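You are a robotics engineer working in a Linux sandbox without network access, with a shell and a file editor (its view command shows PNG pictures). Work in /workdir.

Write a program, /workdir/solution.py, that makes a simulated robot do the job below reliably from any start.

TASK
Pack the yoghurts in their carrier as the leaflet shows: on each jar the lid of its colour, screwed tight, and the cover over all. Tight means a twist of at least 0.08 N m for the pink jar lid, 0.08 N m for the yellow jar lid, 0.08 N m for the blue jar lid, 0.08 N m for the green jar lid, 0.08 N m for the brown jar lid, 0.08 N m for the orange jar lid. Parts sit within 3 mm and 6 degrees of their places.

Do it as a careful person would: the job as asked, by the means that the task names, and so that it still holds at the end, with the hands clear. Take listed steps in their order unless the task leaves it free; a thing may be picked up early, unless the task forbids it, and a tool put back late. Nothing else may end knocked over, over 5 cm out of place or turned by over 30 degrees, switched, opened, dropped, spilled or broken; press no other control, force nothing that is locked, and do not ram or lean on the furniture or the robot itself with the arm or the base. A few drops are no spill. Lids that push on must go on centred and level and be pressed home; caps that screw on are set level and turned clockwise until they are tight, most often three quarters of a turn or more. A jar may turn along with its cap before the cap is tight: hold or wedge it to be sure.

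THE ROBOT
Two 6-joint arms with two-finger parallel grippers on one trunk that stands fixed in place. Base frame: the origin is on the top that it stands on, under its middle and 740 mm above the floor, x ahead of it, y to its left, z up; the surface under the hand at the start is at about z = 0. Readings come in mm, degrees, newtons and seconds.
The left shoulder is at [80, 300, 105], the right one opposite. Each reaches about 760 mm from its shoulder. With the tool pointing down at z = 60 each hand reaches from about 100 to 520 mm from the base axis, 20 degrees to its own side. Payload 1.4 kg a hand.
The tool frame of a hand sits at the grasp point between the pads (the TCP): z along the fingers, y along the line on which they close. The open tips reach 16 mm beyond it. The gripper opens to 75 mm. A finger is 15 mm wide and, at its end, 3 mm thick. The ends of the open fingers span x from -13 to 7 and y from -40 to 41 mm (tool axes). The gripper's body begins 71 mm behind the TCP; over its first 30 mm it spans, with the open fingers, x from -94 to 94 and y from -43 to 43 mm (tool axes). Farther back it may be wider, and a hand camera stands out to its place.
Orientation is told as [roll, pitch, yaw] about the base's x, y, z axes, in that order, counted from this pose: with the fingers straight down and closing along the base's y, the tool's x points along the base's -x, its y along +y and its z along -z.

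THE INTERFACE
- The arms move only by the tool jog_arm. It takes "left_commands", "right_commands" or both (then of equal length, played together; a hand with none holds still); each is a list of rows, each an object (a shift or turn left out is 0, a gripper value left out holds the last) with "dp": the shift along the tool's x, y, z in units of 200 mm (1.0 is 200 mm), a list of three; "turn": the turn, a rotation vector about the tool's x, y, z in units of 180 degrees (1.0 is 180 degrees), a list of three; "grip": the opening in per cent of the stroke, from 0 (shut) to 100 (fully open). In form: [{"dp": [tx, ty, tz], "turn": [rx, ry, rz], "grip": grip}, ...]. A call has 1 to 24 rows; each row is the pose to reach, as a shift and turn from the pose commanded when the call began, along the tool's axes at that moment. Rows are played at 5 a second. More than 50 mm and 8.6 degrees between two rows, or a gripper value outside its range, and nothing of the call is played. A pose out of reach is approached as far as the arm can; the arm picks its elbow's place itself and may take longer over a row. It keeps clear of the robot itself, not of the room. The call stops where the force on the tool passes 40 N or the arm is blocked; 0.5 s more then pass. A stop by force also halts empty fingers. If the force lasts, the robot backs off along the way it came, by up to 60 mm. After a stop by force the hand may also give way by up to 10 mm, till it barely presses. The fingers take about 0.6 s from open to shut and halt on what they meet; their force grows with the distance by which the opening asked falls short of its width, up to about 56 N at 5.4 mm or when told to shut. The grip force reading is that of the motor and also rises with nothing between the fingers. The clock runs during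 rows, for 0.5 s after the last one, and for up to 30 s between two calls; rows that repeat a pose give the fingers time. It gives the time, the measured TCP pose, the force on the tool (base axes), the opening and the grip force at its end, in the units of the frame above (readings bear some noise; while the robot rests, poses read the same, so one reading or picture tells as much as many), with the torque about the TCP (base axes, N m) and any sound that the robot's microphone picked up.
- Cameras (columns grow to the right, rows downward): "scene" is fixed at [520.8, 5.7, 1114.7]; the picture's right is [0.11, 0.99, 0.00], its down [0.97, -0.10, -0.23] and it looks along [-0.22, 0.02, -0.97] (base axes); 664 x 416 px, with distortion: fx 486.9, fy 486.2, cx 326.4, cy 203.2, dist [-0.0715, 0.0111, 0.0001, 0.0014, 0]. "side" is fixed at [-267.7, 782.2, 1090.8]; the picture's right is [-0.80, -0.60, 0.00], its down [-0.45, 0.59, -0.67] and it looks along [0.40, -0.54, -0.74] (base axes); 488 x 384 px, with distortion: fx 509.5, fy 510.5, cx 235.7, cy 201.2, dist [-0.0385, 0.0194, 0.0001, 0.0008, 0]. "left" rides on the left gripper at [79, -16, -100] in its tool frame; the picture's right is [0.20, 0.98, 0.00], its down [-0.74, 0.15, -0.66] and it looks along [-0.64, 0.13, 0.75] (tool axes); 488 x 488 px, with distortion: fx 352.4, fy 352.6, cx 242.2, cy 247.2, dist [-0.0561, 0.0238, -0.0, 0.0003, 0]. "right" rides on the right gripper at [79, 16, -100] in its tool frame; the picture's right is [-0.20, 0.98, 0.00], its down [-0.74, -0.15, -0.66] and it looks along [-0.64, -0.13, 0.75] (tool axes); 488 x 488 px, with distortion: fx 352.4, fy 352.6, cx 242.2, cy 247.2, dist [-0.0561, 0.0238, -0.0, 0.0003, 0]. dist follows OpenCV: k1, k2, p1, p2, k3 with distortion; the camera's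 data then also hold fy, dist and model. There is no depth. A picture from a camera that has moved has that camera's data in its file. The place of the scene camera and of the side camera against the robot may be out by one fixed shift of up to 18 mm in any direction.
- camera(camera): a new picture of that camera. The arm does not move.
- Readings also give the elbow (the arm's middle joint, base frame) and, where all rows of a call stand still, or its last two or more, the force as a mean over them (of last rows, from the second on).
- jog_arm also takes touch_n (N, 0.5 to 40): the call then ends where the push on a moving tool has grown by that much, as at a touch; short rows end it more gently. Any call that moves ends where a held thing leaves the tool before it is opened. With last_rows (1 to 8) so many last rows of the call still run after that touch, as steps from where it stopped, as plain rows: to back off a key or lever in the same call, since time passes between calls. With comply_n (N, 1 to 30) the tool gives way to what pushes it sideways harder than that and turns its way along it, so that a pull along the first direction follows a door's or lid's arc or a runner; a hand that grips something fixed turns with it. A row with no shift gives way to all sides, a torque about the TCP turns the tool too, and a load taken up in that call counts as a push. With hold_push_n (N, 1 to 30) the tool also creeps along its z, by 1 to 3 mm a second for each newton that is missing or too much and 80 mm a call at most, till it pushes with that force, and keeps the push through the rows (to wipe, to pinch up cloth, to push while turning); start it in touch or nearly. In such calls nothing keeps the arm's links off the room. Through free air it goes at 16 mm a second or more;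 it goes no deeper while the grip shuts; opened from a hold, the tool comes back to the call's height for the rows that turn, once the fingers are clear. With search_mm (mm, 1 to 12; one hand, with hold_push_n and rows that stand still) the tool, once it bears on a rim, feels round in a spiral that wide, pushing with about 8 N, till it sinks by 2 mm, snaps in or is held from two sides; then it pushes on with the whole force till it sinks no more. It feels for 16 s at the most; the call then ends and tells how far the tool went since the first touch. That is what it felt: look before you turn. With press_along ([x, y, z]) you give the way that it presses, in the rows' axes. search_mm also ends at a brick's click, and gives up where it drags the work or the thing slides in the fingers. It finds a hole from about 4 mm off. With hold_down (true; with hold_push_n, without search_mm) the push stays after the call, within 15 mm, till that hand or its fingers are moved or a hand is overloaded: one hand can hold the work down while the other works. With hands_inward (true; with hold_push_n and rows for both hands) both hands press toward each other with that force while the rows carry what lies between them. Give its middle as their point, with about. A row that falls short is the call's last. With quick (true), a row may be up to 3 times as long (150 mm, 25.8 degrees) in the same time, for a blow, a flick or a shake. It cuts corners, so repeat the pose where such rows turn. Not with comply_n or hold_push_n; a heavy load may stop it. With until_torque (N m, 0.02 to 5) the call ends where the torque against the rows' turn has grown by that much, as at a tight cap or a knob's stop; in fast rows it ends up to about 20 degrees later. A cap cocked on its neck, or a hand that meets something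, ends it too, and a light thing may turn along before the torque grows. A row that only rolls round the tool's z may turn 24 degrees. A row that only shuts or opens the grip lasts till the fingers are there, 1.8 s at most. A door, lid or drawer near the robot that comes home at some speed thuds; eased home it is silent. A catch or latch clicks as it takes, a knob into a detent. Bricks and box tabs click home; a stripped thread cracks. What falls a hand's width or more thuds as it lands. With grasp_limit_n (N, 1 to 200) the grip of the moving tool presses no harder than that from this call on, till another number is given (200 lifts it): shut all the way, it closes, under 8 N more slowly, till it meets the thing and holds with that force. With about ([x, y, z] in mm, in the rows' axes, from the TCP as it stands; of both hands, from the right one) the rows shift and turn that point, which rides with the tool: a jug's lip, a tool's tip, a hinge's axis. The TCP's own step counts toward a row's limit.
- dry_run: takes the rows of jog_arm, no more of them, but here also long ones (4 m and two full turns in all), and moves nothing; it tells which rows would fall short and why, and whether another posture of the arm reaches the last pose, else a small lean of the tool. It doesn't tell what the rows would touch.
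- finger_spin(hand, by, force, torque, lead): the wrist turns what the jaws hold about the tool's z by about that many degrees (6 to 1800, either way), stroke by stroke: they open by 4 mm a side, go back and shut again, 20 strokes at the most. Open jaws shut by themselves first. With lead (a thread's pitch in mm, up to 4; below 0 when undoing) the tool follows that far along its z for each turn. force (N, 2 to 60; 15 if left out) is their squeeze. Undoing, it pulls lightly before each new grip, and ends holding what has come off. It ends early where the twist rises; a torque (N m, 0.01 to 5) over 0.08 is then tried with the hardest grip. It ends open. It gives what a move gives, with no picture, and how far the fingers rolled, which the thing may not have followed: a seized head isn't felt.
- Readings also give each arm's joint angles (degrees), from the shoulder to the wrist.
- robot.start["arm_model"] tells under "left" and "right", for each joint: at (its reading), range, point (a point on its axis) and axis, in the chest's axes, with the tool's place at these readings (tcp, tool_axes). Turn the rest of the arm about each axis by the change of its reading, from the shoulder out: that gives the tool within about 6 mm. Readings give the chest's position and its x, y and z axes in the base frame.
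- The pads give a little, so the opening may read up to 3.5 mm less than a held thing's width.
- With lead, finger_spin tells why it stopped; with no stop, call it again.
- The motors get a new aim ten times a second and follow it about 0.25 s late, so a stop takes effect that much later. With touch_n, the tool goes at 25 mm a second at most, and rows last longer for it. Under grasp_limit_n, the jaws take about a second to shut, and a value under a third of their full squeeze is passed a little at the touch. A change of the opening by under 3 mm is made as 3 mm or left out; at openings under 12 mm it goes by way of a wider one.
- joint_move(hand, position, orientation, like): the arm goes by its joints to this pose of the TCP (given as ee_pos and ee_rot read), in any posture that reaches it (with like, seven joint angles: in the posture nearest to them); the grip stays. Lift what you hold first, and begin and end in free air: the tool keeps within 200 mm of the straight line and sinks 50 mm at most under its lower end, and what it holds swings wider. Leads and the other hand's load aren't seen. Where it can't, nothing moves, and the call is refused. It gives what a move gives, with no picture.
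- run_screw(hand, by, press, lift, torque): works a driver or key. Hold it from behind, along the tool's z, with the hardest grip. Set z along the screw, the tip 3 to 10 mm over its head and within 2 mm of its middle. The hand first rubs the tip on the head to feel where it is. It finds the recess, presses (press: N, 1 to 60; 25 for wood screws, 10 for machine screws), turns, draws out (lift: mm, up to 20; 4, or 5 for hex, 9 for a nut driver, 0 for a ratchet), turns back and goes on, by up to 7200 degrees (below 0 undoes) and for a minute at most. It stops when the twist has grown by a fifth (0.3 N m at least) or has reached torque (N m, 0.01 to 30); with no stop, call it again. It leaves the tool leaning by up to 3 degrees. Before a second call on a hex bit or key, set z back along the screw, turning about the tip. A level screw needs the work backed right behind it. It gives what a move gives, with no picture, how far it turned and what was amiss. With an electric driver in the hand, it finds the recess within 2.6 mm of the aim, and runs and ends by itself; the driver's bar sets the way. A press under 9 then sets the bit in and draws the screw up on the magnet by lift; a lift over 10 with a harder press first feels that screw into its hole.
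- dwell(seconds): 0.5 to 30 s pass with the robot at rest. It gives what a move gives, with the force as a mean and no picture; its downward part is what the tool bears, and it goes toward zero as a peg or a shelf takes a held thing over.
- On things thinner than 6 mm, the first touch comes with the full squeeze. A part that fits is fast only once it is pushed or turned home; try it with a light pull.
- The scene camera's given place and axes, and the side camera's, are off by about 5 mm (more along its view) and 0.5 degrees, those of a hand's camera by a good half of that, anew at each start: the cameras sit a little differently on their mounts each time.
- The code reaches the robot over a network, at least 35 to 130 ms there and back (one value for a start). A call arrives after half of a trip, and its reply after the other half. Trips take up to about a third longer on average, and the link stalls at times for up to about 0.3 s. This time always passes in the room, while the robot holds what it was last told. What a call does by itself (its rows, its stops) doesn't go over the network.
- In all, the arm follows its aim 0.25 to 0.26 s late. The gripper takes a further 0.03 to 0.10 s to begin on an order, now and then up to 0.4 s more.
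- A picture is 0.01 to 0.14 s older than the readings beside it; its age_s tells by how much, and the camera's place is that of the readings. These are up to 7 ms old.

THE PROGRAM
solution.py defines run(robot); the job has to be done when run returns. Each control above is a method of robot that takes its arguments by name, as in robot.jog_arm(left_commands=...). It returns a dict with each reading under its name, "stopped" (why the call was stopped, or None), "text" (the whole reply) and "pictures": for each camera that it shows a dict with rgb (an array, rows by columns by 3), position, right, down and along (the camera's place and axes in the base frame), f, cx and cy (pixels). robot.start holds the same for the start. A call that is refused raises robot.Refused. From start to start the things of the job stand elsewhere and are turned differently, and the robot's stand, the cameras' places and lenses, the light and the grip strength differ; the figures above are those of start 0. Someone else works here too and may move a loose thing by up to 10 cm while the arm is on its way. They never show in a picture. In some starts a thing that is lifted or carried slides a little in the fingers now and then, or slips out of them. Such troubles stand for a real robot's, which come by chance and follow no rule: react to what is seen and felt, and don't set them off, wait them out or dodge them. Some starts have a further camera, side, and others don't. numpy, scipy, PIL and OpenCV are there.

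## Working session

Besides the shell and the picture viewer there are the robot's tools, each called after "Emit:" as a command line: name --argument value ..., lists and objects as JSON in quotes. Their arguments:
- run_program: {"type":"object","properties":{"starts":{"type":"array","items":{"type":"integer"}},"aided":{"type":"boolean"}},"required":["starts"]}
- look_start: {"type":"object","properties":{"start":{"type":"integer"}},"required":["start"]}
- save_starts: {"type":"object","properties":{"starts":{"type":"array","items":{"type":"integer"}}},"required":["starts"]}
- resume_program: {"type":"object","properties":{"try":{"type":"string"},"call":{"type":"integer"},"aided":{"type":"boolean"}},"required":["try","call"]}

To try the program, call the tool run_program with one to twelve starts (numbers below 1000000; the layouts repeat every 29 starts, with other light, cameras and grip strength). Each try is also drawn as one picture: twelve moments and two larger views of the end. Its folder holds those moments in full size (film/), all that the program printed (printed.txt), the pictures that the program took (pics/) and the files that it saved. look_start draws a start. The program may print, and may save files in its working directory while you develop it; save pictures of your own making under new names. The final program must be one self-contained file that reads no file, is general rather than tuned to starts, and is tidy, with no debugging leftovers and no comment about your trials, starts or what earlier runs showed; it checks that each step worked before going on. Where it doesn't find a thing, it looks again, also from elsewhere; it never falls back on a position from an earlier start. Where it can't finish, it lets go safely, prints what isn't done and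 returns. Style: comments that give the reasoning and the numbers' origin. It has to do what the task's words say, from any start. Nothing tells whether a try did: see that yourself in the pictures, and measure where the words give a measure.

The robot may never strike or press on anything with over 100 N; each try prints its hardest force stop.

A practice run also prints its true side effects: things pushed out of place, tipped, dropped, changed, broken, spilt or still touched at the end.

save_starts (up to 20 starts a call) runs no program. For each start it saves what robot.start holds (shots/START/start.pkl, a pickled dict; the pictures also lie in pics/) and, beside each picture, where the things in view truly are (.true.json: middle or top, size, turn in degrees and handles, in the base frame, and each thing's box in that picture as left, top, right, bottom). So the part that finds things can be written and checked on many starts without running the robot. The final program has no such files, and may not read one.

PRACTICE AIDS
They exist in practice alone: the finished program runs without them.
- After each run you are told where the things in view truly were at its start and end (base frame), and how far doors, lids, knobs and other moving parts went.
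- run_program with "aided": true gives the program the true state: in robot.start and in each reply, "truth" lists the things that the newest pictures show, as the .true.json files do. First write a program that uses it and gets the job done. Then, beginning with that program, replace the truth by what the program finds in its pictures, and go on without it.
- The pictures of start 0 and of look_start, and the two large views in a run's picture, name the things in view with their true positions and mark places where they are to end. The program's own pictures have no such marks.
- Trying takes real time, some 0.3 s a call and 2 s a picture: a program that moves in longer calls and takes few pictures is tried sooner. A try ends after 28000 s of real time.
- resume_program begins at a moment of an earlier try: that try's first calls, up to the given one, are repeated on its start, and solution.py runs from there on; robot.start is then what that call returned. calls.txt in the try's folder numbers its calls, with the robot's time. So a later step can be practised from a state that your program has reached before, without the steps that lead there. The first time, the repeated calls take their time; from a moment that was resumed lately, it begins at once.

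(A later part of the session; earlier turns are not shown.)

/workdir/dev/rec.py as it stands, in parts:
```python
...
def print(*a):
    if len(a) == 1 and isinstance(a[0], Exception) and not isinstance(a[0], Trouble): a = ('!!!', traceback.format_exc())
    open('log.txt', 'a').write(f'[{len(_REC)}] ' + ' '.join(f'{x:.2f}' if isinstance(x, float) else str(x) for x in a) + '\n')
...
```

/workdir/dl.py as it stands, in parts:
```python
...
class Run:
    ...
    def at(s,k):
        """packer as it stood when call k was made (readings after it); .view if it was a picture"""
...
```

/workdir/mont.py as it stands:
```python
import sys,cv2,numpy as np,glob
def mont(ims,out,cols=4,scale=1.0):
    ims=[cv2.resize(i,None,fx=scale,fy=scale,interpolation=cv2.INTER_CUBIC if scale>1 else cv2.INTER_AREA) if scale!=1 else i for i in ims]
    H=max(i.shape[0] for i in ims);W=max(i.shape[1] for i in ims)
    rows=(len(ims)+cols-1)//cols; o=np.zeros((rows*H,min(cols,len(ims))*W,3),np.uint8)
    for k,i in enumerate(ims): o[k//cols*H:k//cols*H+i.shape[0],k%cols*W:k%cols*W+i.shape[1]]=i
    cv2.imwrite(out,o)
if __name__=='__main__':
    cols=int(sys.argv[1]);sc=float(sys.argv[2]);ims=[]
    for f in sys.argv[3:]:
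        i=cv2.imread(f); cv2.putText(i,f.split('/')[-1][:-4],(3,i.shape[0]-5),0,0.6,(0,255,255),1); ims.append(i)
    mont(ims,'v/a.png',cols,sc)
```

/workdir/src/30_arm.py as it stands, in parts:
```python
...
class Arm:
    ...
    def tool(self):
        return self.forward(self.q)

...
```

Emit:
run_program --starts '[2,11,28,3,5,17,23,27]' --aided true

```text
start 2: the program ran to its end; ended at 1202 s after 649 calls; force stops 0; side effects: none; picture: runs/019_start2/film.png
truly, at the start (base frame, mm): yoghurt carrier middle [318.0, 24.0, 30.0], turned -92.0 degrees; pink yoghurt jar middle [231.0, 352.0, 50.0], turned 170.0 degrees; yellow yoghurt jar middle [448.0, -330.0, 50.0], turned -164.0 degrees; blue yoghurt jar middle [157.0, 47.0, 38.0], turned -108.0 degrees; green yoghurt jar middle [587.0, -258.0, 45.0], turned 120.0 degrees; brown yoghurt jar middle [158.0, 292.0, 38.0], turned 69.0 degrees; orange yoghurt jar middle [491.0, -141.0, 50.0], turned 77.0 degrees; carrier cover middle [398.0, 322.0, 56.0], turned 93.0 degrees; pink jar lid middle [559.0, 26.0, 15.0], turned -71.0 degrees; yellow jar lid middle [215.0, -168.0, 20.0], turned -78.0 degrees; blue jar lid middle [223.0, -389.0, 15.0], turned -132.0 degrees; green jar lid middle [509.0, -58.0, 20.0], turned -110.0 degrees; brown jar lid middle [402.0, -170.0, 20.0], turned -54.0 degrees; orange jar lid middle [171.0, -274.0, 8.0], turned -37.0 degrees; jar board middle [372.0, 26.0, 6.0], turned -90.0 degrees; yoghurt leaflet middle [707.0, 253.0, 133.0], turned -90.0 degrees
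truly, at the end (base frame, mm): yoghurt carrier middle [318.0, 24.0, 30.0], turned -92.0 degrees; pink yoghurt jar middle [361.0, 99.0, 56.0], turned 178.0 degrees; yellow yoghurt jar middle [359.0, 24.0, 56.0], turned 177.0 degrees; blue yoghurt jar middle [356.0, -52.0, 56.0], turned -92.0 degrees; green yoghurt jar middle [280.0, 100.0, 56.0], turned 179.0 degrees; brown yoghurt jar middle [279.0, 26.0, 56.0], turned 179.0 degrees; orange yoghurt jar middle [276.0, -51.0, 56.0], turned 177.0 degrees; carrier cover middle [319.0, 25.0, 82.0], turned 88.0 degrees; pink jar lid middle [361.0, 99.0, 88.0], turned -128.0 degrees; yellow jar lid middle [359.0, 24.0, 88.0], turned -65.0 degrees; blue jar lid middle [356.0, -52.0, 88.0], turned -65.0 degrees; green jar lid middle [280.0, 100.0, 88.0], turned -130.0 degrees; brown jar lid middle [279.0, 26.0, 88.0], turned -96.0 degrees; orange jar lid middle [276.0, -51.0, 88.0], turned -14.0 degrees; jar board middle [372.0, 26.0, 6.0], turned -90.0 degrees

start 11: the program ran to its end; ended at 1311 s after 703 calls; force stops 0; side effects: none; picture: runs/019_start11/film.png
truly, at the start (base frame, mm): yoghurt carrier middle [362.0, 26.0, 30.0], turned -90.0 degrees; pink yoghurt jar middle [160.0, 118.0, 38.0], turned 178.0 degrees; yellow yoghurt jar middle [451.0, -141.0, 50.0], turned 65.0 degrees; blue yoghurt jar middle [247.0, 236.0, 50.0], turned -22.0 degrees; green yoghurt jar middle [484.0, -411.0, 41.0], turned -63.0 degrees; brown yoghurt jar middle [144.0, 421.0, 25.0], turned -8.0 degrees; orange yoghurt jar middle [372.0, -264.0, 50.0], turned 60.0 degrees; carrier cover middle [447.0, 269.0, 56.0], turned 10.0 degrees; pink jar lid middle [554.0, -21.0, 16.0], turned -8.0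 degrees; yellow jar lid middle [157.0, -81.0, 8.0], turned 20.0 degrees; blue jar lid middle [292.0, -145.0, 20.0], turned 23.0 degrees; green jar lid middle [380.0, -372.0, 20.0], turned -13.0 degrees; brown jar lid middle [550.0, -133.0, 17.0], turned 172.0 degrees; orange jar lid middle [221.0, 42.0, 20.0], turned 128.0 degrees; jar board middle [372.0, 26.0, 6.0], turned -90.0 degrees; yoghurt leaflet middle [701.0, 244.0, 133.0], turned -90.0 degrees
truly, at the end (base frame, mm): yoghurt carrier middle [362.0, 26.0, 30.0], turned -90.0 degrees; pink yoghurt jar middle [403.0, 102.0, 56.0], turned -92.0 degrees; yellow yoghurt jar middle [403.0, 26.0, 56.0], turned 1.0 degrees; blue yoghurt jar middle [402.0, -50.0, 56.0], turned -90.0 degrees; green yoghurt jar middle [322.0, 103.0, 56.0], turned 1.0 degrees; brown yoghurt jar middle [323.0, 27.0, 56.0], turned 0.0 degrees; orange yoghurt jar middle [322.0, -51.0, 56.0], turned 1.0 degrees; carrier cover middle [361.0, 25.0, 82.0], turned -90.0 degrees; pink jar lid middle [403.0, 102.0, 88.0], turned -130.0 degrees; yellow jar lid middle [403.0, 26.0, 88.0], turned 67.0 degrees; blue jar lid middle [402.0, -50.0, 88.0], turned -74.0 degrees; green jar lid middle [322.0, 103.0, 88.0], turned 75.0 degrees; brown jar lid middle [323.0, 27.0, 88.0], turned 168.0 degrees; orange jar lid middle [322.0, -51.0, 88.0], turned -7.0 degrees; jar board middle [372.0, 26.0, 6.0], turned -90.0 degrees

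start 28: the program ran to its end; ended at 1257 s after 657 calls; force stops 0; side effects: none; picture: runs/019_start28/film.png
truly, at the start (base frame, mm): yoghurt carrier middle [370.0, 38.0, 30.0], turned -90.0 degrees; pink yoghurt jar middle [274.0, 435.0, 50.0], turned -22.0 degrees; yellow yoghurt jar middle [508.0, -144.0, 50.0], turned -91.0 degrees; blue yoghurt jar middle [179.0, 190.0, 43.0], turned -148.0 degrees; green yoghurt jar middle [548.0, -334.0, 50.0], turned 119.0 degrees; brown yoghurt jar middle [245.0, 342.0, 50.0], turned 77.0 degrees; orange yoghurt jar middle [587.0, -86.0, 41.0], turned -104.0 degrees; carrier cover middle [457.0, 323.0, 56.0], turned 111.0 degrees; pink jar lid middle [379.0, -152.0, 20.0], turned -90.0 degrees; yellow jar lid middle [307.0, -180.0, 20.0], turned -79.0 degrees; blue jar lid middle [202.0, -200.0, 18.0], turned 42.0 degrees; green jar lid middle [556.0, -228.0, 17.0], turned -21.0 degrees; brown jar lid middle [362.0, -262.0, 20.0], turned 121.0 degrees; orange jar lid middle [195.0, -295.0, 16.0], turned 89.0 degrees; jar board middle [380.0, 38.0, 6.0], turned -90.0 degrees; carton leaflet middle [701.0, -192.0, 133.0], turned -90.0 degrees
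truly, at the end (base frame, mm): yoghurt carrier middle [370.0, 38.0, 30.0], turned -90.0 degrees; pink yoghurt jar middle [411.0, 113.0, 56.0], turned -90.0 degrees; yellow yoghurt jar middle [410.0, 39.0, 56.0], turned 0.0 degrees; blue yoghurt jar middle [411.0, -37.0, 56.0], turned -180.0 degrees; green yoghurt jar middle [330.0, 115.0, 56.0], turned -92.0 degrees; brown yoghurt jar middle [330.0, 39.0, 56.0], turned -91.0 degrees; orange yoghurt jar middle [329.0, -37.0, 56.0], turned -90.0 degrees; carrier cover middle [370.0, 39.0, 82.0], turned 90.0 degrees; pink jar lid middle [411.0, 113.0, 88.0], turned -161.0 degrees; yellow jar lid middle [410.0, 39.0, 88.0], turned -25.0 degrees; blue jar lid middle [411.0, -37.0, 88.0], turned -88.0 degrees; green jar lid middle [330.0, 115.0, 88.0], turned -45.0 degrees; brown jar lid middle [330.0, 39.0, 88.0], turned 114.0 degrees; orange jar lid middle [329.0, -37.0, 88.0], turned -76.0 degrees; jar board middle [380.0, 38.0, 6.0], turned -90.0 degrees

start 3: the program ran to its end; ended at 1299 s after 719 calls; force stops 0; side effects: none; picture: runs/019_start3/film.png
truly, at the start (base frame, mm): yoghurt carrier middle [368.0, 30.0, 30.0], turned -92.0 degrees; pink yoghurt jar middle [238.0, 417.0, 50.0], turned -167.0 degrees; yellow yoghurt jar middle [536.0, -195.0, 50.0], turned 180.0 degrees; blue yoghurt jar middle [291.0, 287.0, 50.0], turned -162.0 degrees; green yoghurt jar middle [441.0, -350.0, 50.0], turned -174.0 degrees; brown yoghurt jar middle [225.0, 130.0, 50.0], turned -38.0 degrees; orange yoghurt jar middle [368.0, -268.0, 50.0], turned -84.0 degrees; carrier cover middle [460.0, 298.0, 56.0], turned -92.0 degrees; pink jar lid middle [423.0, -190.0, 20.0], turned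 36.0 degrees; yellow jar lid middle [171.0, -233.0, 8.0], turned -97.0 degrees; blue jar lid middle [287.0, -198.0, 20.0], turned 35.0 degrees; green jar lid middle [552.0, -51.0, 17.0], turned -44.0 degrees; brown jar lid middle [337.0, -387.0, 15.0], turned 134.0 degrees; orange jar lid middle [216.0, -351.0, 20.0], turned 99.0 degrees; jar board middle [378.0, 29.0, 6.0], turned -92.0 degrees; yoghurt leaflet middle [701.0, 244.0, 133.0], turned -90.0 degrees
truly, at the end (base frame, mm): yoghurt carrier middle [368.0, 30.0, 30.0], turned -93.0 degrees; pink yoghurt jar middle [412.0, 103.0, 56.0], turned 87.0 degrees; yellow yoghurt jar middle [408.0, 28.0, 56.0], turned -92.0 degrees; blue yoghurt jar middle [405.0, -47.0, 56.0], turned 178.0 degrees; green yoghurt jar middle [331.0, 108.0, 56.0], turned -94.0 degrees; brown yoghurt jar middle [327.0, 31.0, 56.0], turned -92.0 degrees; orange yoghurt jar middle [324.0, -44.0, 56.0], turned -93.0 degrees; carrier cover middle [367.0, 31.0, 82.0], turned -93.0 degrees; pink jar lid middle [412.0, 103.0, 88.0], turned -22.0 degrees; yellow jar lid middle [408.0, 28.0, 88.0], turned -174.0 degrees; blue jar lid middle [405.0, -47.0, 88.0], turned 24.0 degrees; green jar lid middle [331.0, 108.0, 88.0], turned -169.0 degrees; brown jar lid middle [327.0, 31.0, 88.0], turned 155.0 degrees; orange jar lid middle [324.0, -44.0, 88.0], turned 139.0 degrees; jar board middle [378.0, 29.0, 6.0], turned -92.0 degrees

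start 5: the program ran to its end; ended at 1166 s after 605 calls; force stops 0; side effects: none; picture: runs/019_start5/film.png
truly, at the start (base frame, mm): yoghurt carrier middle [335.0, 59.0, 30.0], turned -178.0 degrees; pink yoghurt jar middle [304.0, 339.0, 50.0], turned -80.0 degrees; yellow yoghurt jar middle [505.0, -40.0, 50.0], turned -65.0 degrees; blue yoghurt jar middle [254.0, 457.0, 43.0], turned 159.0 degrees; green yoghurt jar middle [468.0, -284.0, 50.0], turned 167.0 degrees; brown yoghurt jar middle [221.0, 234.0, 50.0], turned 30.0 degrees; orange yoghurt jar middle [563.0, -293.0, 44.0], turned -139.0 degrees; carrier cover middle [442.0, 298.0, 56.0], turned -90.0 degrees; pink jar lid middle [388.0, -88.0, 20.0], turned -46.0 degrees; yellow jar lid middle [288.0, -110.0, 20.0], turned -99.0 degrees; blue jar lid middle [224.0, -236.0, 20.0], turned 91.0 degrees; green jar lid middle [350.0, -392.0, 15.0], turned 7.0 degrees; brown jar lid middle [372.0, -324.0, 20.0], turned -90.0 degrees; orange jar lid middle [188.0, -156.0, 16.0], turned 100.0 degrees; jar board middle [372.0, 26.0, 6.0], turned -90.0 degrees; yoghurt leaflet middle [707.0, 252.0, 133.0], turned -90.0 degrees
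truly, at the end (base frame, mm): yoghurt carrier middle [335.0, 59.0, 30.0], turned -178.0 degrees; pink yoghurt jar middle [259.0, 96.0, 56.0], turned -177.0 degrees; yellow yoghurt jar middle [333.0, 99.0, 56.0], turned 2.0 degrees; blue yoghurt jar middle [411.0, 101.0, 56.0], turned 91.0 degrees; green yoghurt jar middle [261.0, 17.0, 56.0], turned -88.0 degrees; brown yoghurt jar middle [337.0, 20.0, 56.0], turned 2.0 degrees; orange yoghurt jar middle [413.0, 21.0, 56.0], turned 1.0 degrees; carrier cover middle [334.0, 59.0, 82.0], turned -178.0 degrees; pink jar lid middle [259.0, 96.0, 88.0], turned -134.0 degrees; yellow jar lid middle [333.0, 99.0, 88.0], turned -96.0 degrees; blue jar lid middle [411.0, 101.0, 88.0], turned 150.0 degrees; green jar lid middle [261.0, 17.0, 88.0], turned 117.0 degrees; brown jar lid middle [337.0, 20.0, 88.0], turned -87.0 degrees; orange jar lid middle [413.0, 21.0, 88.0], turned 107.0 degrees; jar board middle [372.0, 26.0, 6.0], turned -90.0 degrees

start 17: the program ran to its end; ended at 1214 s after 641 calls; force stops 0; side effects: none; picture: runs/019_start17/film.png
truly, at the start (base frame, mm): yoghurt carrier middle [468.0, 102.0, 29.0], turned -1.0 degrees; pink yoghurt jar middle [169.0, 190.0, 43.0], turned 29.0 degrees; yellow yoghurt jar middle [502.0, -68.0, 50.0], turned -164.0 degrees; blue yoghurt jar middle [204.0, 411.0, 50.0], turned -76.0 degrees; green yoghurt jar middle [359.0, -261.0, 50.0], turned -102.0 degrees; brown yoghurt jar middle [272.0, 193.0, 50.0], turned -161.0 degrees; orange yoghurt jar middle [481.0, -404.0, 43.0], turned 16.0 degrees; carrier cover middle [437.0, 345.0, 56.0], turned -176.0 degrees; pink jar lid middle [350.0, -64.0, 20.0], turned 132.0 degrees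; yellow jar lid middle [192.0, -156.0, 17.0], turned -166.0 degrees; blue jar lid middle [268.0, -20.0, 20.0], turned 85.0 degrees; green jar lid middle [404.0, -333.0, 20.0], turned 96.0 degrees; brown jar lid middle [510.0, -244.0, 20.0], turned -121.0 degrees; orange jar lid middle [192.0, -11.0, 16.0], turned -16.0 degrees; jar board middle [372.0, 26.0, 6.0], turned -90.0 degrees; yoghurt leaflet middle [701.0, 244.0, 133.0], turned -90.0 degrees
truly, at the end (base frame, mm): yoghurt carrier middle [468.0, 102.0, 29.0], turned -1.0 degrees; pink yoghurt jar middle [392.0, 143.0, 55.0], turned -91.0 degrees; yellow yoghurt jar middle [470.0, 141.0, 54.0], turned -90.0 degrees; blue yoghurt jar middle [546.0, 141.0, 53.0], turned 178.0 degrees; green yoghurt jar middle [392.0, 63.0, 55.0], turned -91.0 degrees; brown yoghurt jar middle [468.0, 62.0, 54.0], turned 180.0 degrees; orange yoghurt jar middle [543.0, 59.0, 53.0], turned -91.0 degrees; carrier cover middle [469.0, 101.0, 81.0], turned 179.0 degrees; pink jar lid middle [393.0, 143.0, 88.0], turned 120.0 degrees; yellow jar lid middle [470.0, 141.0, 87.0], turned -161.0 degrees; blue jar lid middle [546.0, 141.0, 87.0], turned 160.0 degrees; green jar lid middle [392.0, 63.0, 88.0], turned 82.0 degrees; brown jar lid middle [468.0, 62.0, 87.0], turned -153.0 degrees; orange jar lid middle [544.0, 59.0, 86.0], turned 23.0 degrees; jar board middle [372.0, 26.0, 6.0], turned -90.0 degrees

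start 23: the program ran to its end; ended at 2139 s after 1300 calls; force stops 1, the hardest at 40 N; side effects: yog pink jar on the floor; yog orange jar is still touched; picture: runs/019_start23/film.png
truly, at the start (base frame, mm): yoghurt carrier middle [311.0, 36.0, 30.0], turned 0.0 degrees; pink yoghurt jar middle [188.0, 352.0, 50.0], turned -33.0 degrees; yellow yoghurt jar middle [322.0, -453.0, 43.0], turned 82.0 degrees; blue yoghurt jar middle [107.0, 151.0, 38.0], turned -162.0 degrees; green yoghurt jar middle [517.0, -305.0, 44.0], turned 57.0 degrees; brown yoghurt jar middle [246.0, 211.0, 50.0], turned -2.0 degrees; orange yoghurt jar middle [539.0, 7.0, 41.0], turned -8.0 degrees; carrier cover middle [392.0, 248.0, 56.0], turned -90.0 degrees; pink jar lid middle [334.0, -291.0, 20.0], turned -176.0 degrees; yellow jar lid middle [164.0, -114.0, 20.0], turned -168.0 degrees; blue jar lid middle [135.0, -38.0, 15.0], turned -12.0 degrees; green jar lid middle [403.0, -271.0, 20.0], turned 179.0 degrees; brown jar lid middle [498.0, -113.0, 18.0], turned 18.0 degrees; orange jar lid middle [108.0, 65.0, 8.0], turned -49.0 degrees; carton leaflet middle [651.0, -242.0, 133.0], turned -90.0 degrees; yoghurt leaflet middle [651.0, 194.0, 133.0], turned -90.0 degrees
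truly, at the end (base frame, mm): yoghurt carrier middle [311.0, 36.0, 30.0], turned 0.0 degrees; pink yoghurt jar middle [230.0, 486.0, -702.0], turned -94.0 degrees; yellow yoghurt jar middle [311.0, 77.0, 56.0], turned -179.0 degrees; blue yoghurt jar middle [386.0, 77.0, 56.0], turned 91.0 degrees; green yoghurt jar middle [236.0, -4.0, 56.0], turned -179.0 degrees; brown yoghurt jar middle [310.0, -3.0, 56.0], turned -90.0 degrees; orange yoghurt jar middle [534.0, 2.0, 44.0], turned -10.0 degrees; carrier cover middle [392.0, 248.0, 56.0], turned -90.0 degrees; pink jar lid middle [334.0, -291.0, 20.0], turned -176.0 degrees; yellow jar lid middle [164.0, -114.0, 20.0], turned -168.0 degrees; blue jar lid middle [135.0, -38.0, 15.0], turned -12.0 degrees; green jar lid middle [403.0, -271.0, 20.0], turned 179.0 degrees; brown jar lid middle [498.0, -113.0, 18.0], turned 18.0 degrees; orange jar lid middle [108.0, 65.0, 8.0], turned -49.0 degrees; yoghurt leaflet middle [652.0, 194.0, 133.0], turned -90.0 degrees; jar board middle [322.0, -24.0, 6.0], turned -90.0 degrees

start 27: the program ran to its end; ended at 1370 s after 756 calls; force stops 0; side effects: none; picture: runs/019_start27/film.png
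truly, at the start (base frame, mm): yoghurt carrier middle [389.0, 69.0, 30.0], turned 11.0 degrees; pink yoghurt jar middle [233.0, 275.0, 50.0], turned 158.0 degrees; yellow yoghurt jar middle [546.0, -166.0, 50.0], turned -79.0 degrees; blue yoghurt jar middle [174.0, 387.0, 41.0], turned 162.0 degrees; green yoghurt jar middle [460.0, -298.0, 50.0], turned -63.0 degrees; brown yoghurt jar middle [144.0, 130.0, 30.0], turned 90.0 degrees; orange yoghurt jar middle [490.0, -80.0, 50.0], turned -49.0 degrees; carrier cover middle [477.0, 338.0, 56.0], turned 107.0 degrees; pink jar lid middle [558.0, -246.0, 18.0], turned 41.0 degrees; yellow jar lid middle [203.0, 18.0, 17.0], turned 159.0 degrees; blue jar lid middle [203.0, -220.0, 17.0], turned -133.0 degrees; green jar lid middle [563.0, -327.0, 16.0], turned -95.0 degrees; brown jar lid middle [386.0, -204.0, 20.0], turned -155.0 degrees; orange jar lid middle [288.0, -165.0, 20.0], turned 68.0 degrees; jar board middle [381.0, 48.0, 6.0], turned -90.0 degrees; yoghurt leaflet middle [701.0, 244.0, 133.0], turned -90.0 degrees
truly, at the end (base frame, mm): yoghurt carrier middle [389.0, 69.0, 30.0], turned 11.0 degrees; pink yoghurt jar middle [307.0, 94.0, 56.0], turned -81.0 degrees; yellow yoghurt jar middle [381.0, 108.0, 56.0], turned -80.0 degrees; blue yoghurt jar middle [457.0, 122.0, 56.0], turned 101.0 degrees; green yoghurt jar middle [322.0, 16.0, 56.0], turned 11.0 degrees; brown yoghurt jar middle [396.0, 30.0, 56.0], turned 10.0 degrees; orange yoghurt jar middle [472.0, 45.0, 56.0], turned -79.0 degrees; carrier cover middle [388.0, 70.0, 82.0], turned 11.0 degrees; pink jar lid middle [307.0, 94.0, 88.0], turned 52.0 degrees; yellow jar lid middle [381.0, 108.0, 88.0], turned -178.0 degrees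; blue jar lid middle [457.0, 122.0, 88.0], turned -156.0 degrees; green jar lid middle [322.0, 16.0, 88.0], turned -68.0 degrees; brown jar lid middle [396.0, 30.0, 88.0], turned 171.0 degrees; orange jar lid middle [472.0, 45.0, 88.0], turned 36.0 degrees; jar board middle [381.0, 48.0, 6.0], turned -90.0 degrees
```

```bash
cd /workdir; cut -c1-210 runs/019_start23/log.txt | head -120
```

```text
[70] find ['cover', 'pink jar', 'yellow jar']
[70] survey -> 
   carrier [306.  35.  30.] tilt 1 err [-5. -1.  0.] truetilt 0
   cover [388. 247.  54.] tilt 1 err [-4. -1. -2.] truetilt 0
   pink jar [184. 351.  51.] tilt 1 err [-4. -1.  1.] truetilt 0
   yellow jar [ 316. -454.   47.] tilt 18 err [-6. -1.  4.] truetilt 19
   blue jar [102. 150.  38.] tilt 0 err [-5. -1.  0.] truetilt 0
   green jar [ 511. -306.   44.] tilt 18 err [-6. -1.  0.] truetilt 17
   brown jar [241. 211.  50.] tilt 1 err [ 13. -68.  -0.] truetilt 0
   orange jar [535.   6.  39.] tilt 52 err [-4. -1. -2.] truetilt 52
   pink lid [ 330. -292.   23.] tilt 1 err [-4. -1.  3.] truetilt 0
   yellow lid [ 158. -116.   23.] tilt 1 err [-6. -2.  3.] truetilt 0
   blue lid [129. -39.  19.] tilt 16 err [-6. -1.  4.] truetilt 18
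   green lid [ 398. -273.   22.] tilt 1 err [-5. -2.  2.] truetilt 0
   brown lid [ 493. -113.   16.] tilt 29 err [-5. -0. -2.] truetilt 27
   orange lid [101.  64.  11.] tilt 1 err [-7. -1.  3.] truetilt 0
[70] pack ==== pink jar real 202 cpu 38 mem 306
[73] locate -> 1 views pink jar [184. 353.  51.] tilt 1 err [-4.  1.  1.] truetilt 0
[74] take left pitch 0 h 16 askew 0
[76] the pink jar is not where it was
[80] locate -> 2 views pink jar [184. 352.  51.] tilt 1 err [-4. -0.  1.] truetilt 0
[84] find ['brown jar']
[99] locate -> 1 views brown jar [224. 278.  50.] tilt 1 err [-4. -1.  0.] truetilt 0
[102] locate -> 1 views pink jar [184. 352.  50.] tilt 1 err [-4. -0.  0.] truetilt 0
[103] take left pitch 0 h 16 askew 0
[107] the pink jar is not where it was
[112] locate -> 2 views pink jar [184. 352.  50.] tilt 1 err [-4. -0.  0.] truetilt 0
[115] locate -> 1 views pink jar [184. 352.  50.] tilt 1 err [-4. -0.  0.] truetilt 0
[116] take left pitch 0 h 16 askew 0
[127] take -> w 49.8 pitch -2 h 15 grip [-0.6 -0.1 14.8] pink jar [185. 351. 100.] tilt 2 err [-1. -1.  0.] truetilt 0
[128] !! heard: thud
[128] !! stopped stopped in row 9 (left hand): the held thing left the tool; the commanded pose is now the measured one
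[128] the left arm was stopped: stopped in row 9 (left hand): the held thing left the tool; the commanded pose is now the measured one
[135] find ['pink jar']
[231] find ['pink jar']
[316] the pink jar was not found
[316] find ['pink jar']
[400] the pink jar was not found
[400] find ['pink jar']
[485] the pink jar was not found
[485] find ['pink jar']
[568] the pink jar was not found
[568] find ['pink jar']
[652] the pink jar was not found
[652] find ['pink jar']
[735] the pink jar was not found
[735] find ['pink jar']
[821] the pink jar was not found
[821] find ['pink jar']
[906] the pink jar was not found
[906] find ['pink jar']
[957] !! the left forearm leant on something, up to 8 N
[957] !! stopped stopped in row 4 (left hand): the force on the tool passed its limit at 40 N (the readings are from after the stop); the commanded pose is now the measured one
[957] the left arm was stopped: stopped in row 4 (left hand): the force on the tool passed its limit at 40 N (the readings are from after the stop); the commanded pose is now the measured one
[958] !! the left forearm leant on something, up to 33 N
[958] !! stopped stopped in row 6 (left hand): the arm was blocked; the commanded pose is now the measured one
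[958] the left arm was stopped: stopped in row 6 (left hand): the arm was blocked; the commanded pose is now the measured one
[990] the pink jar was not found
[990] find ['pink jar']
[1042] !! the left forearm leant on something, up to 15 N
[1042] !! stopped stopped in row 12 (left hand): the arm was blocked; the commanded pose is now the measured one
[1042] the left arm was stopped: stopped in row 12 (left hand): the arm was blocked; the commanded pose is now the measured one
[1075] the pink jar was not found
[1075] find ['pink jar']
[1158] the pink jar was not found
[1158] pack -> False true off seat [  -5.   410.  -757.5] yaw -4 tilt 0
[1158] pack ==== yellow jar real 2338 cpu 189 mem 340
[1160] locate -> 1 views yellow jar [ 317. -453.   43.] tilt 19 err [-5.  0.  0.] truetilt 19
[1160] take right pitch -60 h 16 askew 0
[1172] take -> w 49.8 pitch -60 h 14 grip [11.7  0.2  6.9] yellow jar [ 318. -425.   79.] tilt 20 err [-3. -1. -0.] truetilt 20
[1174] look_at_work -> off seat [-13.4 -25.6  89. ] tilt 2.4 yaw 1.0 grip [12.5  0.2  7.8] pitch -59 h 15 | true off seat [-14.  -25.   88.5] yaw 1 tilt 2
[1180] look_at_work -> off seat [-1.  -0.3 40.8] tilt 0.1 yaw 0.3 grip [12.6  0.3  7.9] pitch -59 h 15 | true off seat [-2.   1.  40.5] yaw 0 tilt 0
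[1181] sink -> at [-0.2 -1.5 19.5] tilt 0.4 yaw 0.2 F [1.2, 1.9, -1.9]
[1186] pack -> True true off seat [0.  1.  0.5] yaw 1 tilt 0
[1186] pack ==== blue jar real 2381 cpu 191 mem 340
[1189] locate -> 1 views blue jar [104. 151.  38.] tilt 1 err [-3. -0.  0.] truetilt 0
[1190] take right pitch -45 h 16 askew 0
[1201] take -> w 49.8 pitch -46 h 18 grip [14.4  0.3 10.3] blue jar [110. 115.  72.] tilt 4 err [-3. -1.  4.] truetilt 2
[1203] look_at_work -> off seat [-21.4 -15.3  86.5] tilt 1.5 yaw 1.6 grip [14.6  0.3  9.9] pitch -46 h 17 | true off seat [-22.  -14.   86.5] yaw 2 tilt 2
[1209] look_at_work -> off seat [ 3.8 -2.1 40.6] tilt 0.3 yaw -0.2 grip [14.7  0.2 10.1] pitch -46 h 18 | true off seat [ 3.  -1.  40.5] yaw 0 tilt 1
[1213] look_at_work -> off seat [ 0.1  0.1 37.1] tilt 2.9 yaw 0.4 grip [15.9  0.2 12.4] pitch -43 h 20 | true off seat [-1.   1.  37.5] yaw 1 tilt 4
[1216] look_at_work -> off seat [-0.3 -0.7 40.5] tilt 0.4 yaw -0.0 grip [16.   0.2 12.4] pitch -43 h 20 | true off seat [-1.   0.  40.5] yaw 0 tilt 1
[1217] sink -> at [-0.  -0.5 19.5] tilt 0.1 yaw 0.2 F [-1.0, -1.8, -3.3]
[1222] the blue jar is not seen in its pocket
[1228] locate -> 2 views blue jar [382.  76.  52.] tilt 1 err [-4. -1. -4.] truetilt 0
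[1228] pack -> True true off seat [-1.   1.   0.5] yaw 1 tilt 0
[1228] pack ==== green jar real 2448 cpu 196 mem 340
[1231] locate -> 1 views green jar [ 512. -307.   41.] tilt 17 err [-5. -2. -3.] truetilt 17
[1231] take right pitch -60 h 16 askew 0
[1242] take -> w 49.8 pitch -60 h 15 grip [12.6  0.1  8.1] green jar [ 484. -286.   69.] tilt 21 err [-4. -1. -1.] truetilt 19
[1244] look_at_work -> off seat [-28.5 -24.8  84.6] tilt 7.8 yaw -0.3 grip [16.5  0.1 11.3] pitch -56 h 20 | true off seat [-30.  -24.   83.5] yaw -1 tilt 7
[1250] look_at_work -> off seat [-1.6  0.3 41.4] tilt 0.3 yaw -0.2 grip [16.4  0.2 11.1] pitch -56 h 20 | true off seat [-2.   0.  40.5] yaw 0 tilt 1
[1251] sink -> at [ 0.4  0.4 17. ] tilt 0.1 yaw 0.3 F [-0.3, 0.4, -1.7]
[1256] pack -> True true off seat [1.  0.  0.5] yaw 1 tilt 0
[1256] pack ==== brown jar real 2493 cpu 199 mem 340
[1260] locate -> 1 views brown jar [225. 278.  50.] tilt 1 err [-4.  1.  0.] truetilt 0
[1261] take left pitch -15 h 16 askew 0
[1271] take -> w 49.8 pitch -16 h 16 grip [ 5.8 -0.1 14.7] brown jar [223. 267. 100.] tilt 2 err [-2. -0.  1.] truetilt 1
[1273] look_at_work -> off seat [-21.2  23.1  94.5] tilt 5.5 yaw -0.3 grip [ 6.4 -0.  17.1] pitch -13 h 18 | true off seat [-22.   23.   94.5] yaw 0 tilt 5
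[1278] look_at_work -> off seat [ 1.1 -0.3 40.2] tilt 0.4 yaw 0.3 grip [ 6.5 -0.1 16.9] pitch -13 h 18 | true off seat [ 0.   0.  39.5] yaw 1 tilt 0
[1279] sink -> at [ 0.6  0.5 18.4] tilt 0.3 yaw 0.1 F [-0.6, 1.5, -3.1]
[1284] pack -> True true off seat [-1.   1.   0.5] yaw 0 tilt 0
[1284] pack ==== orange jar real 2536 cpu 201 mem 340
[1289] locate -> 2 views orange jar [535.   7.  39.] tilt 52 err [-4.  0. -2.] truetilt 52
[1289] take right pitch -90 h 16 askew 12
[1301] Traceback (most recent call last):
  File "solution.py", line 2715, in run
    try: _run(robot)
         ~~~~^^^^^^^
  File "solution.py", line 2622, in run
    packer.pack_all()
    ~~~~~~~~~~~~~~~^^
  File "solution.py", line 2607, in pack_all
    self.pack(thing)
    ~~~~~~~~~^^^^^^^
  File "solution.py", line 2686, in g
    try: r = f(self, *a, **k)
             ~^^^^^^^^^^^^^^^
  File "solution.py", line 2598, in pack
    self.persist(lambda setbacks: self.advance(thing, setbacks), lambda: thing.done, 14)
```

```bash
cd /workdir; grep -A22 "==== blue lid" runs/019_start17/log.txt | cut -c1-200; for s in 2 11 28 3 5 17 27; do echo == $s; grep -v "locate ->\|take \|look_at_work\|sink\|stroke\|pack \|set_down\|^   " runs/019_start$s/log.txt | cut -c1-150; done
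```

```text
[420] pack ==== blue lid real 1414 cpu 102 mem 307
[423] locate -> 1 views blue lid [268. -23.  24.] tilt 1 err [-0. -3.  4.] truetilt 0
[423] take left pitch -40 h 11 askew 0
[433] take -> w 47.5 pitch -40 h 11 grip [ 0.5 -1.1 13.9] blue lid [275.   2.  65.] tilt 1 err [ 1. -3.  5.] truetilt 1
[435] look_at_work -> off seat [-8.5 -0.9 36.5] tilt 0.8 yaw 29.1 grip [ 1.  -0.8 13.4] pitch -40 h 11 | true off seat [-6.7 -1.8 35. ] yaw 34 tilt 0
[440] look_at_work -> off seat [ 0.2  1.5 19.5] tilt 0.9 yaw 29.8 grip [ 1.1 -0.9 13.3] pitch -41 h 11 | true off seat [ 1.3  0.4 17. ] yaw 35 tilt 1
[441] sink -> at [ 0.4 -0.5  6.2] tilt 0.5 yaw 30.2 F [1.2, -0.7, 2.4]
[442]    stroke 13 turned 93.48 before 0.00  h 4.07 [-0.01, -0.09, 0.05] w 47.50
[447]    stroke 16 turned 115.96 before 93.48  h -0.16 [-0.03, -0.05, 0.06] w 47.90
[452]    stroke 16 turned 115.76 before 209.44  h -2.12 [-0.01, -0.09, 0.03] w 47.90
[457]    stroke 16 turned 74.87 before 325.20 stopped in row 12  h -2.14 [-0.02, 0.05, -0.05] w 47.90
[458]    stroke 6 turned 11.97 before 400.07 stopped in row 3 ( h -2.23 [0.05, 0.05, -0.05] w 47.90
[461] pack -> True true off seat [1.3 0.4 0. ] yaw -19 tilt 1
[461] pack ==== green lid real 1545 cpu 106 mem 307
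[465] locate -> 1 views green lid [ 402. -338.   20.] tilt 0 err [-4. -5.  0.] truetilt 0
[465] take right pitch -30 h 12 askew 0
[475] take -> w 47.9 pitch -32 h 12 grip [ 1.9  0.6 13.2] green lid [ 378. -337.   61.] tilt 2 err [-1. -4.  0.] truetilt 1
[477] look_at_work -> off seat [-0.6 -8.6 37.8] tilt 3.4 yaw 30.3 grip [ 3.7  1.  12.3] pitch -30 h 13 | true off seat [ -0.1 -10.3  40. ] yaw -7 tilt 3
[482] look_at_work -> off seat [ 0.1  2.  22. ] tilt 0.2 yaw 30.3 grip [ 3.6  0.9 12.6] pitch -30 h 13 | true off seat [-0.3  0.7 24. ] yaw -7 tilt 1
[483] sink -> at [0.6 1.7 4.3] tilt 0.9 yaw 30.2 F [-0.8, -0.7, 1.3]
[484]    stroke 14 turned 101.04 before 0.00  h 3.16 [-0.04, 0.0, 0.07] w 47.50
[489]    stroke 16 turned 115.90 before 101.04  h -0.80 [0.0, -0.02, 0.1] w 47.90
[494]    stroke 16 turned 115.79 before 216.94  h -0.09 [-0.04, 0.0, 0.07] w 47.90
== 2
[73] find ['cover', 'pink jar', 'yellow jar']
[73] survey -> 
[83] the pink jar is not where it was
[119] find ['yellow jar']
[144] feel_round -> at [ 0.2 -0.1 20.6] tilt 0.3 yaw 0.1 F [-2.2, -1.8, -3.0]
[226] feel_round -> at [ 2.1 -0.1 18.1] tilt 0.2 yaw 0.0 F [-0.3, -1.2, -3.1]
[238] the brown jar is not where it was
[250] the brown jar is not where it was
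[271] track_held -> not seen
[273] track_held -> not seen
[435] track_held -> not seen
[436] !! stopped stopped in row 1 (right hand): the held thing left the tool; the commanded pose is now the measured one
[436] the right arm was stopped: stopped in row 1 (right hand): the held thing left the tool; the commanded pose is now the measured one
[602] there is no room to turn the orange lid
[650] All is packed.
[650] END real 1878 cpu 103
== 11
[68] find ['cover', 'pink jar', 'yellow jar']
[73] survey -> 
[227] feel_round -> at [ 0.2 -2.2 15.3] tilt 0.7 yaw 0.5 F [0.2, -5.7, -2.8]
[265] make_room brown jar
[275] make_room brown jar
[285] make_room brown jar
[335] track_held -> not seen
[354] the right hand met something on its way
[361] the right hand met something on its way
[439] the left hand met something on its way
[582] the brown lid is not where it was
[591] the brown lid is not where it was
[704] All is packed.
[704] END real 2108 cpu 140
== 28
[69] find ['cover', 'pink jar', 'yellow jar']
[69] survey -> 
[155] feel_round -> at [ 0.3 -1.1 17.8] tilt 0.2 yaw 0.2 F [-0.6, -1.0, -1.4]
[244] track_held -> not seen
[377] !! the right forearm leant on something, up to 21 N
[377] !! stopped stopped in row 5 (right hand): the arm was blocked; the commanded pose is now the measured one
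[377] the right arm was stopped: stopped in row 5 (right hand): the arm was blocked; the commanded pose is now the measured one
[378] !! the right forearm leant on something, up to 6 N
[384] !! the right forearm leant on something, up to 6 N
[389] !! the right forearm leant on something, up to 11 N
[390] !! the right forearm leant on something, up to 8 N
[391] !! the right forearm leant on something, up to 8 N
[392] !! the right forearm leant on something, up to 8 N
[429] the green lid is not where it was
[440] the green lid is not where it was
[552] the orange lid is not where it was
[658] All is packed.
[658] END real 2002 cpu 113
== 3
[70] find ['cover', 'pink jar', 'yellow jar']
[70] survey -> 
[207] !! stopped stopped in row 4 (left hand): the held thing left the tool; the commanded pose is now the measured one
[207] the left arm was stopped: stopped in row 4 (left hand): the held thing left the tool; the commanded pose is now the measured one
[332] the way to the yellow lid is not free
[352] the way to the yellow lid is not free
[366] the way to the yellow lid is not free
[381] the way to the yellow lid is not free
[412] track_held -> not seen
[538] the fingers did not shut on the green lid as they should
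[582] the way to the brown lid is not free
[720] All is packed.
[720] END real 2081 cpu 126
== 5
[70] find ['cover', 'pink jar', 'yellow jar']
[70] survey -> 
[203] !! stopped stopped in row 4 (left hand): the held thing left the tool; the commanded pose is now the measured one
[203] the left arm was stopped: stopped in row 4 (left hand): the held thing left the tool; the commanded pose is now the measured one
[248] the orange jar is not where it was
[257] the orange jar is not where it was
[417] the way to the green lid is not free
[425] the way to the green lid is not free
[433] the way to the green lid is not free
[441] the way to the green lid is not free
[449] the way to the green lid is not free
[606] All is packed.
[606] END real 1852 cpu 92
== 17
[74] find ['cover', 'pink jar', 'yellow jar']
[78] survey -> 
[104] the carrier is not where it was
[111] the carrier is not where it was
[158] the yellow jar is not seen in its pocket
[291] track_held -> not seen
[293] track_held -> not seen
[515] the brown lid is not where it was
[642] All is packed.
[642] END real 1956 cpu 119
== 27
[72] find ['cover', 'pink jar', 'yellow jar']
[72] survey -> 
[84] the pink jar is not where it was
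[144] the yellow jar is not seen in its pocket
[222] the way to the brown jar is not free
[236] the way to the brown jar is not free
[255] !! stopped stopped in row 4 (right hand): the held thing left the tool; the commanded pose is now the measured one
[255] the right arm was stopped: stopped in row 4 (right hand): the held thing left the tool; the commanded pose is now the measured one
[264] find ['brown jar']
[305] make_room brown jar
[339] the brown jar is not seen in its pocket
[467] !! left hand out of reach, approached as far as the arm can: row 2 (row 2: the arm would meet the other arm; short by 4.0 mm and 0.0 degrees)
[467] the left arm was stopped: a row fell short
[478] !! left hand out of reach, approached as far as the arm can: row 2 (row 2: the arm would meet the other arm; short by 3.0 mm and 0.0 degrees)
[478] the left arm was stopped: a row fell short
[490] !! left hand out of reach, approached as far as the arm can: row 2 (row 2: the arm would meet the other arm; short by 5.0 mm and 1.0 degrees)
[490] the left arm was stopped: a row fell short
[502] !! left hand out of reach, approached as far as the arm can: row 2 (row 2: the arm would meet the other arm; short by 4.0 mm and 0.0 degrees)
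[502] the left arm was stopped: a row fell short
[515] !! left hand out of reach, approached as far as the arm can: row 2 (row 2: the arm would meet the other arm; short by 3.0 mm and 0.0 degrees)
[515] the left arm was stopped: a row fell short
[527] !! left hand out of reach, approached as far as the arm can: row 2 (row 2: the arm would meet the other arm; short by 4.0 mm and 1.0 degrees)
[527] the left arm was stopped: a row fell short
[619] the brown lid is not where it was
[630] the brown lid is not where it was
[757] All is packed.
[757] END real 2042 cpu 140
```

View /workdir/runs/019_start23/film.png

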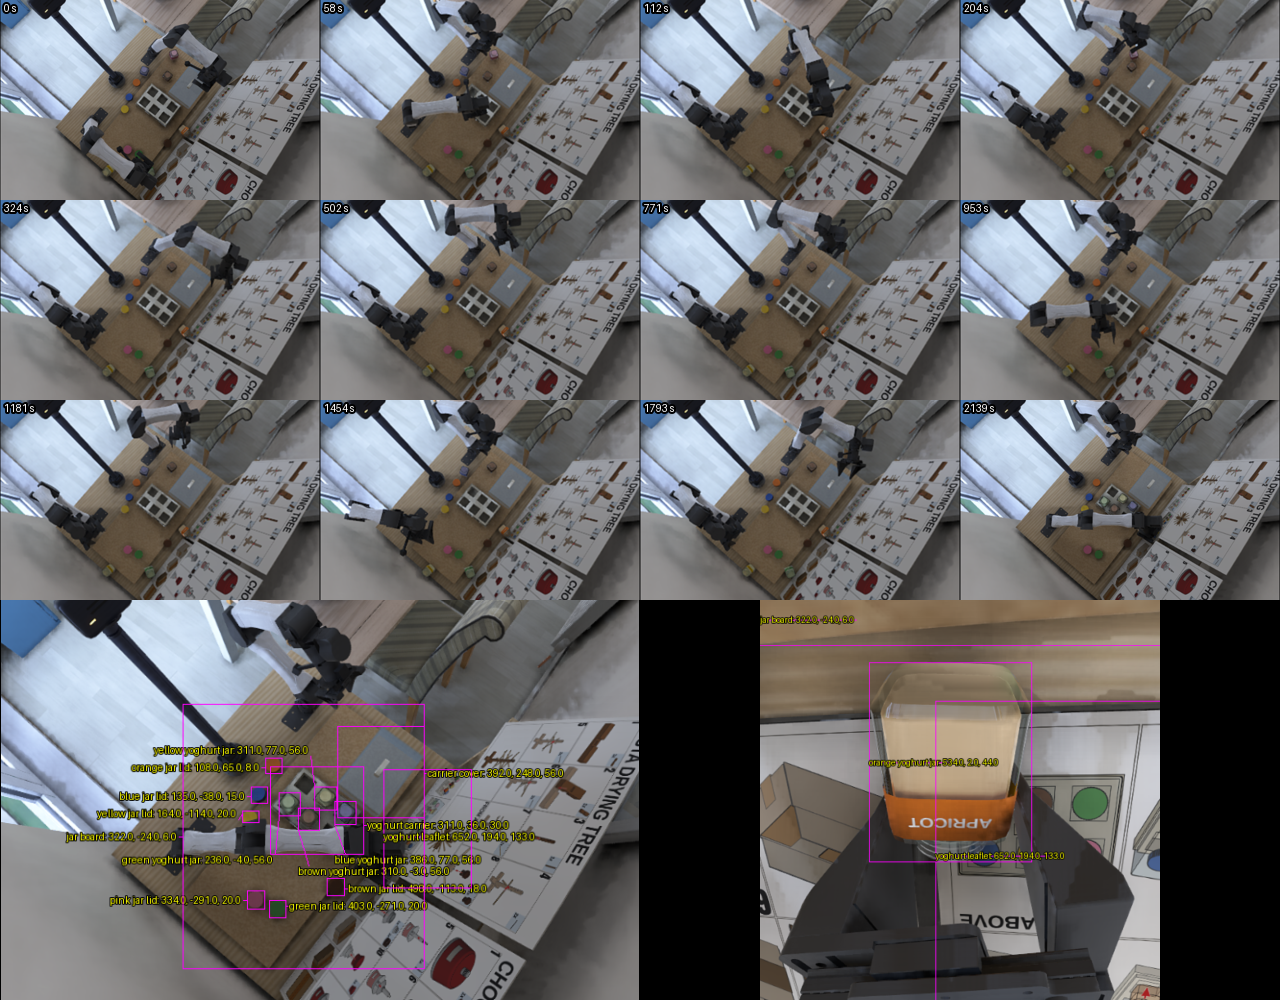

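```bash
cd /workdir; cat > b24.py <<'E'
from dl import *
tn=lambda t:{'jar': f'{t.colour} yoghurt jar', 'lid': f'{t.colour} jar lid', 'cover': 'carrier cover'}[t.kind]
for d in sorted(glob.glob('runs/01[569]_*')):
    if not os.path.exists(d+'/rec.pkl'): continue
    r=Run('./'+d)
    for k,e in enumerate(r.rec):
        if 'left the tool' in str((e.get('reply') or {}).get('stopped')):
            p=r.at(k); h='left' if e['kw'].get('left_commands') else 'right'; arm=[a for a in p.arms if a.name==h][0]; t=arm.held
            p0=r.at(k-1); a0=[a for a in p0.arms if a.name==h][0]
            nxt=[x for f in r.rec[k+1:k+30] for x in (f.get('reply') or {}).get('truth') or [] if x['name']==tn(t)]
            print(d[5:],k,e['tag'],t.name,e['reply']['stopped'][:18],'of',len(e['kw'][h+'_commands']),'from',(a0.tool@arm.grip)[:3,3].round(),'at',(arm.tool@arm.grip)[:3,3].round(),'ends',nxt and (nxt[0]['centre'],nxt[0]['tilt']),'thud' in e['reply']['text'])
E
python3 b24.py
```

```text
016_start19 98 /pack/set_down pink jar stopped in row 7 ( of 13 from [140. 250.  76.] at [238. 298. 129.] ends ([146.0, 341.0, 25.0], 90) False
016_start4 153 /pack/approach yellow jar stopped in row 4 ( of 14 from [ 255. -199.   84.] at [ 242. -218.  144.] ends ([276.0, -214.0, 50.0], 0) False
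019_start2 435 /pack/set_down blue lid stopped in row 1 ( of 4 from [ 235. -176.   57.] at [ 235. -174.   56.] ends ([239.0, -177.0, 20.0], 0) False
019_start23 127 /pack/approach pink jar stopped in row 9 ( of 13 from [185. 351. 100.] at [204. 289. 155.] ends ([230.0, 486.0, -702.0], 0) True
019_start27 254 /pack/set_down brown jar stopped in row 4 ( of 23 from [150. 105.  67.] at [172.  76. 128.] ends ([149.0, 131.0, 25.0], 90) False
019_start3 206 /pack/fetch/take brown jar stopped in row 4 ( of 4 from [223. 127.  58.] at [231. 133. 103.] ends ([227.0, 133.0, 50.0], 0) False
019_start5 202 /pack/fetch/take brown jar stopped in row 4 ( of 4 from [216. 235.  56.] at [209. 228. 101.] ends ([217.0, 236.0, 50.0], 0) False
```

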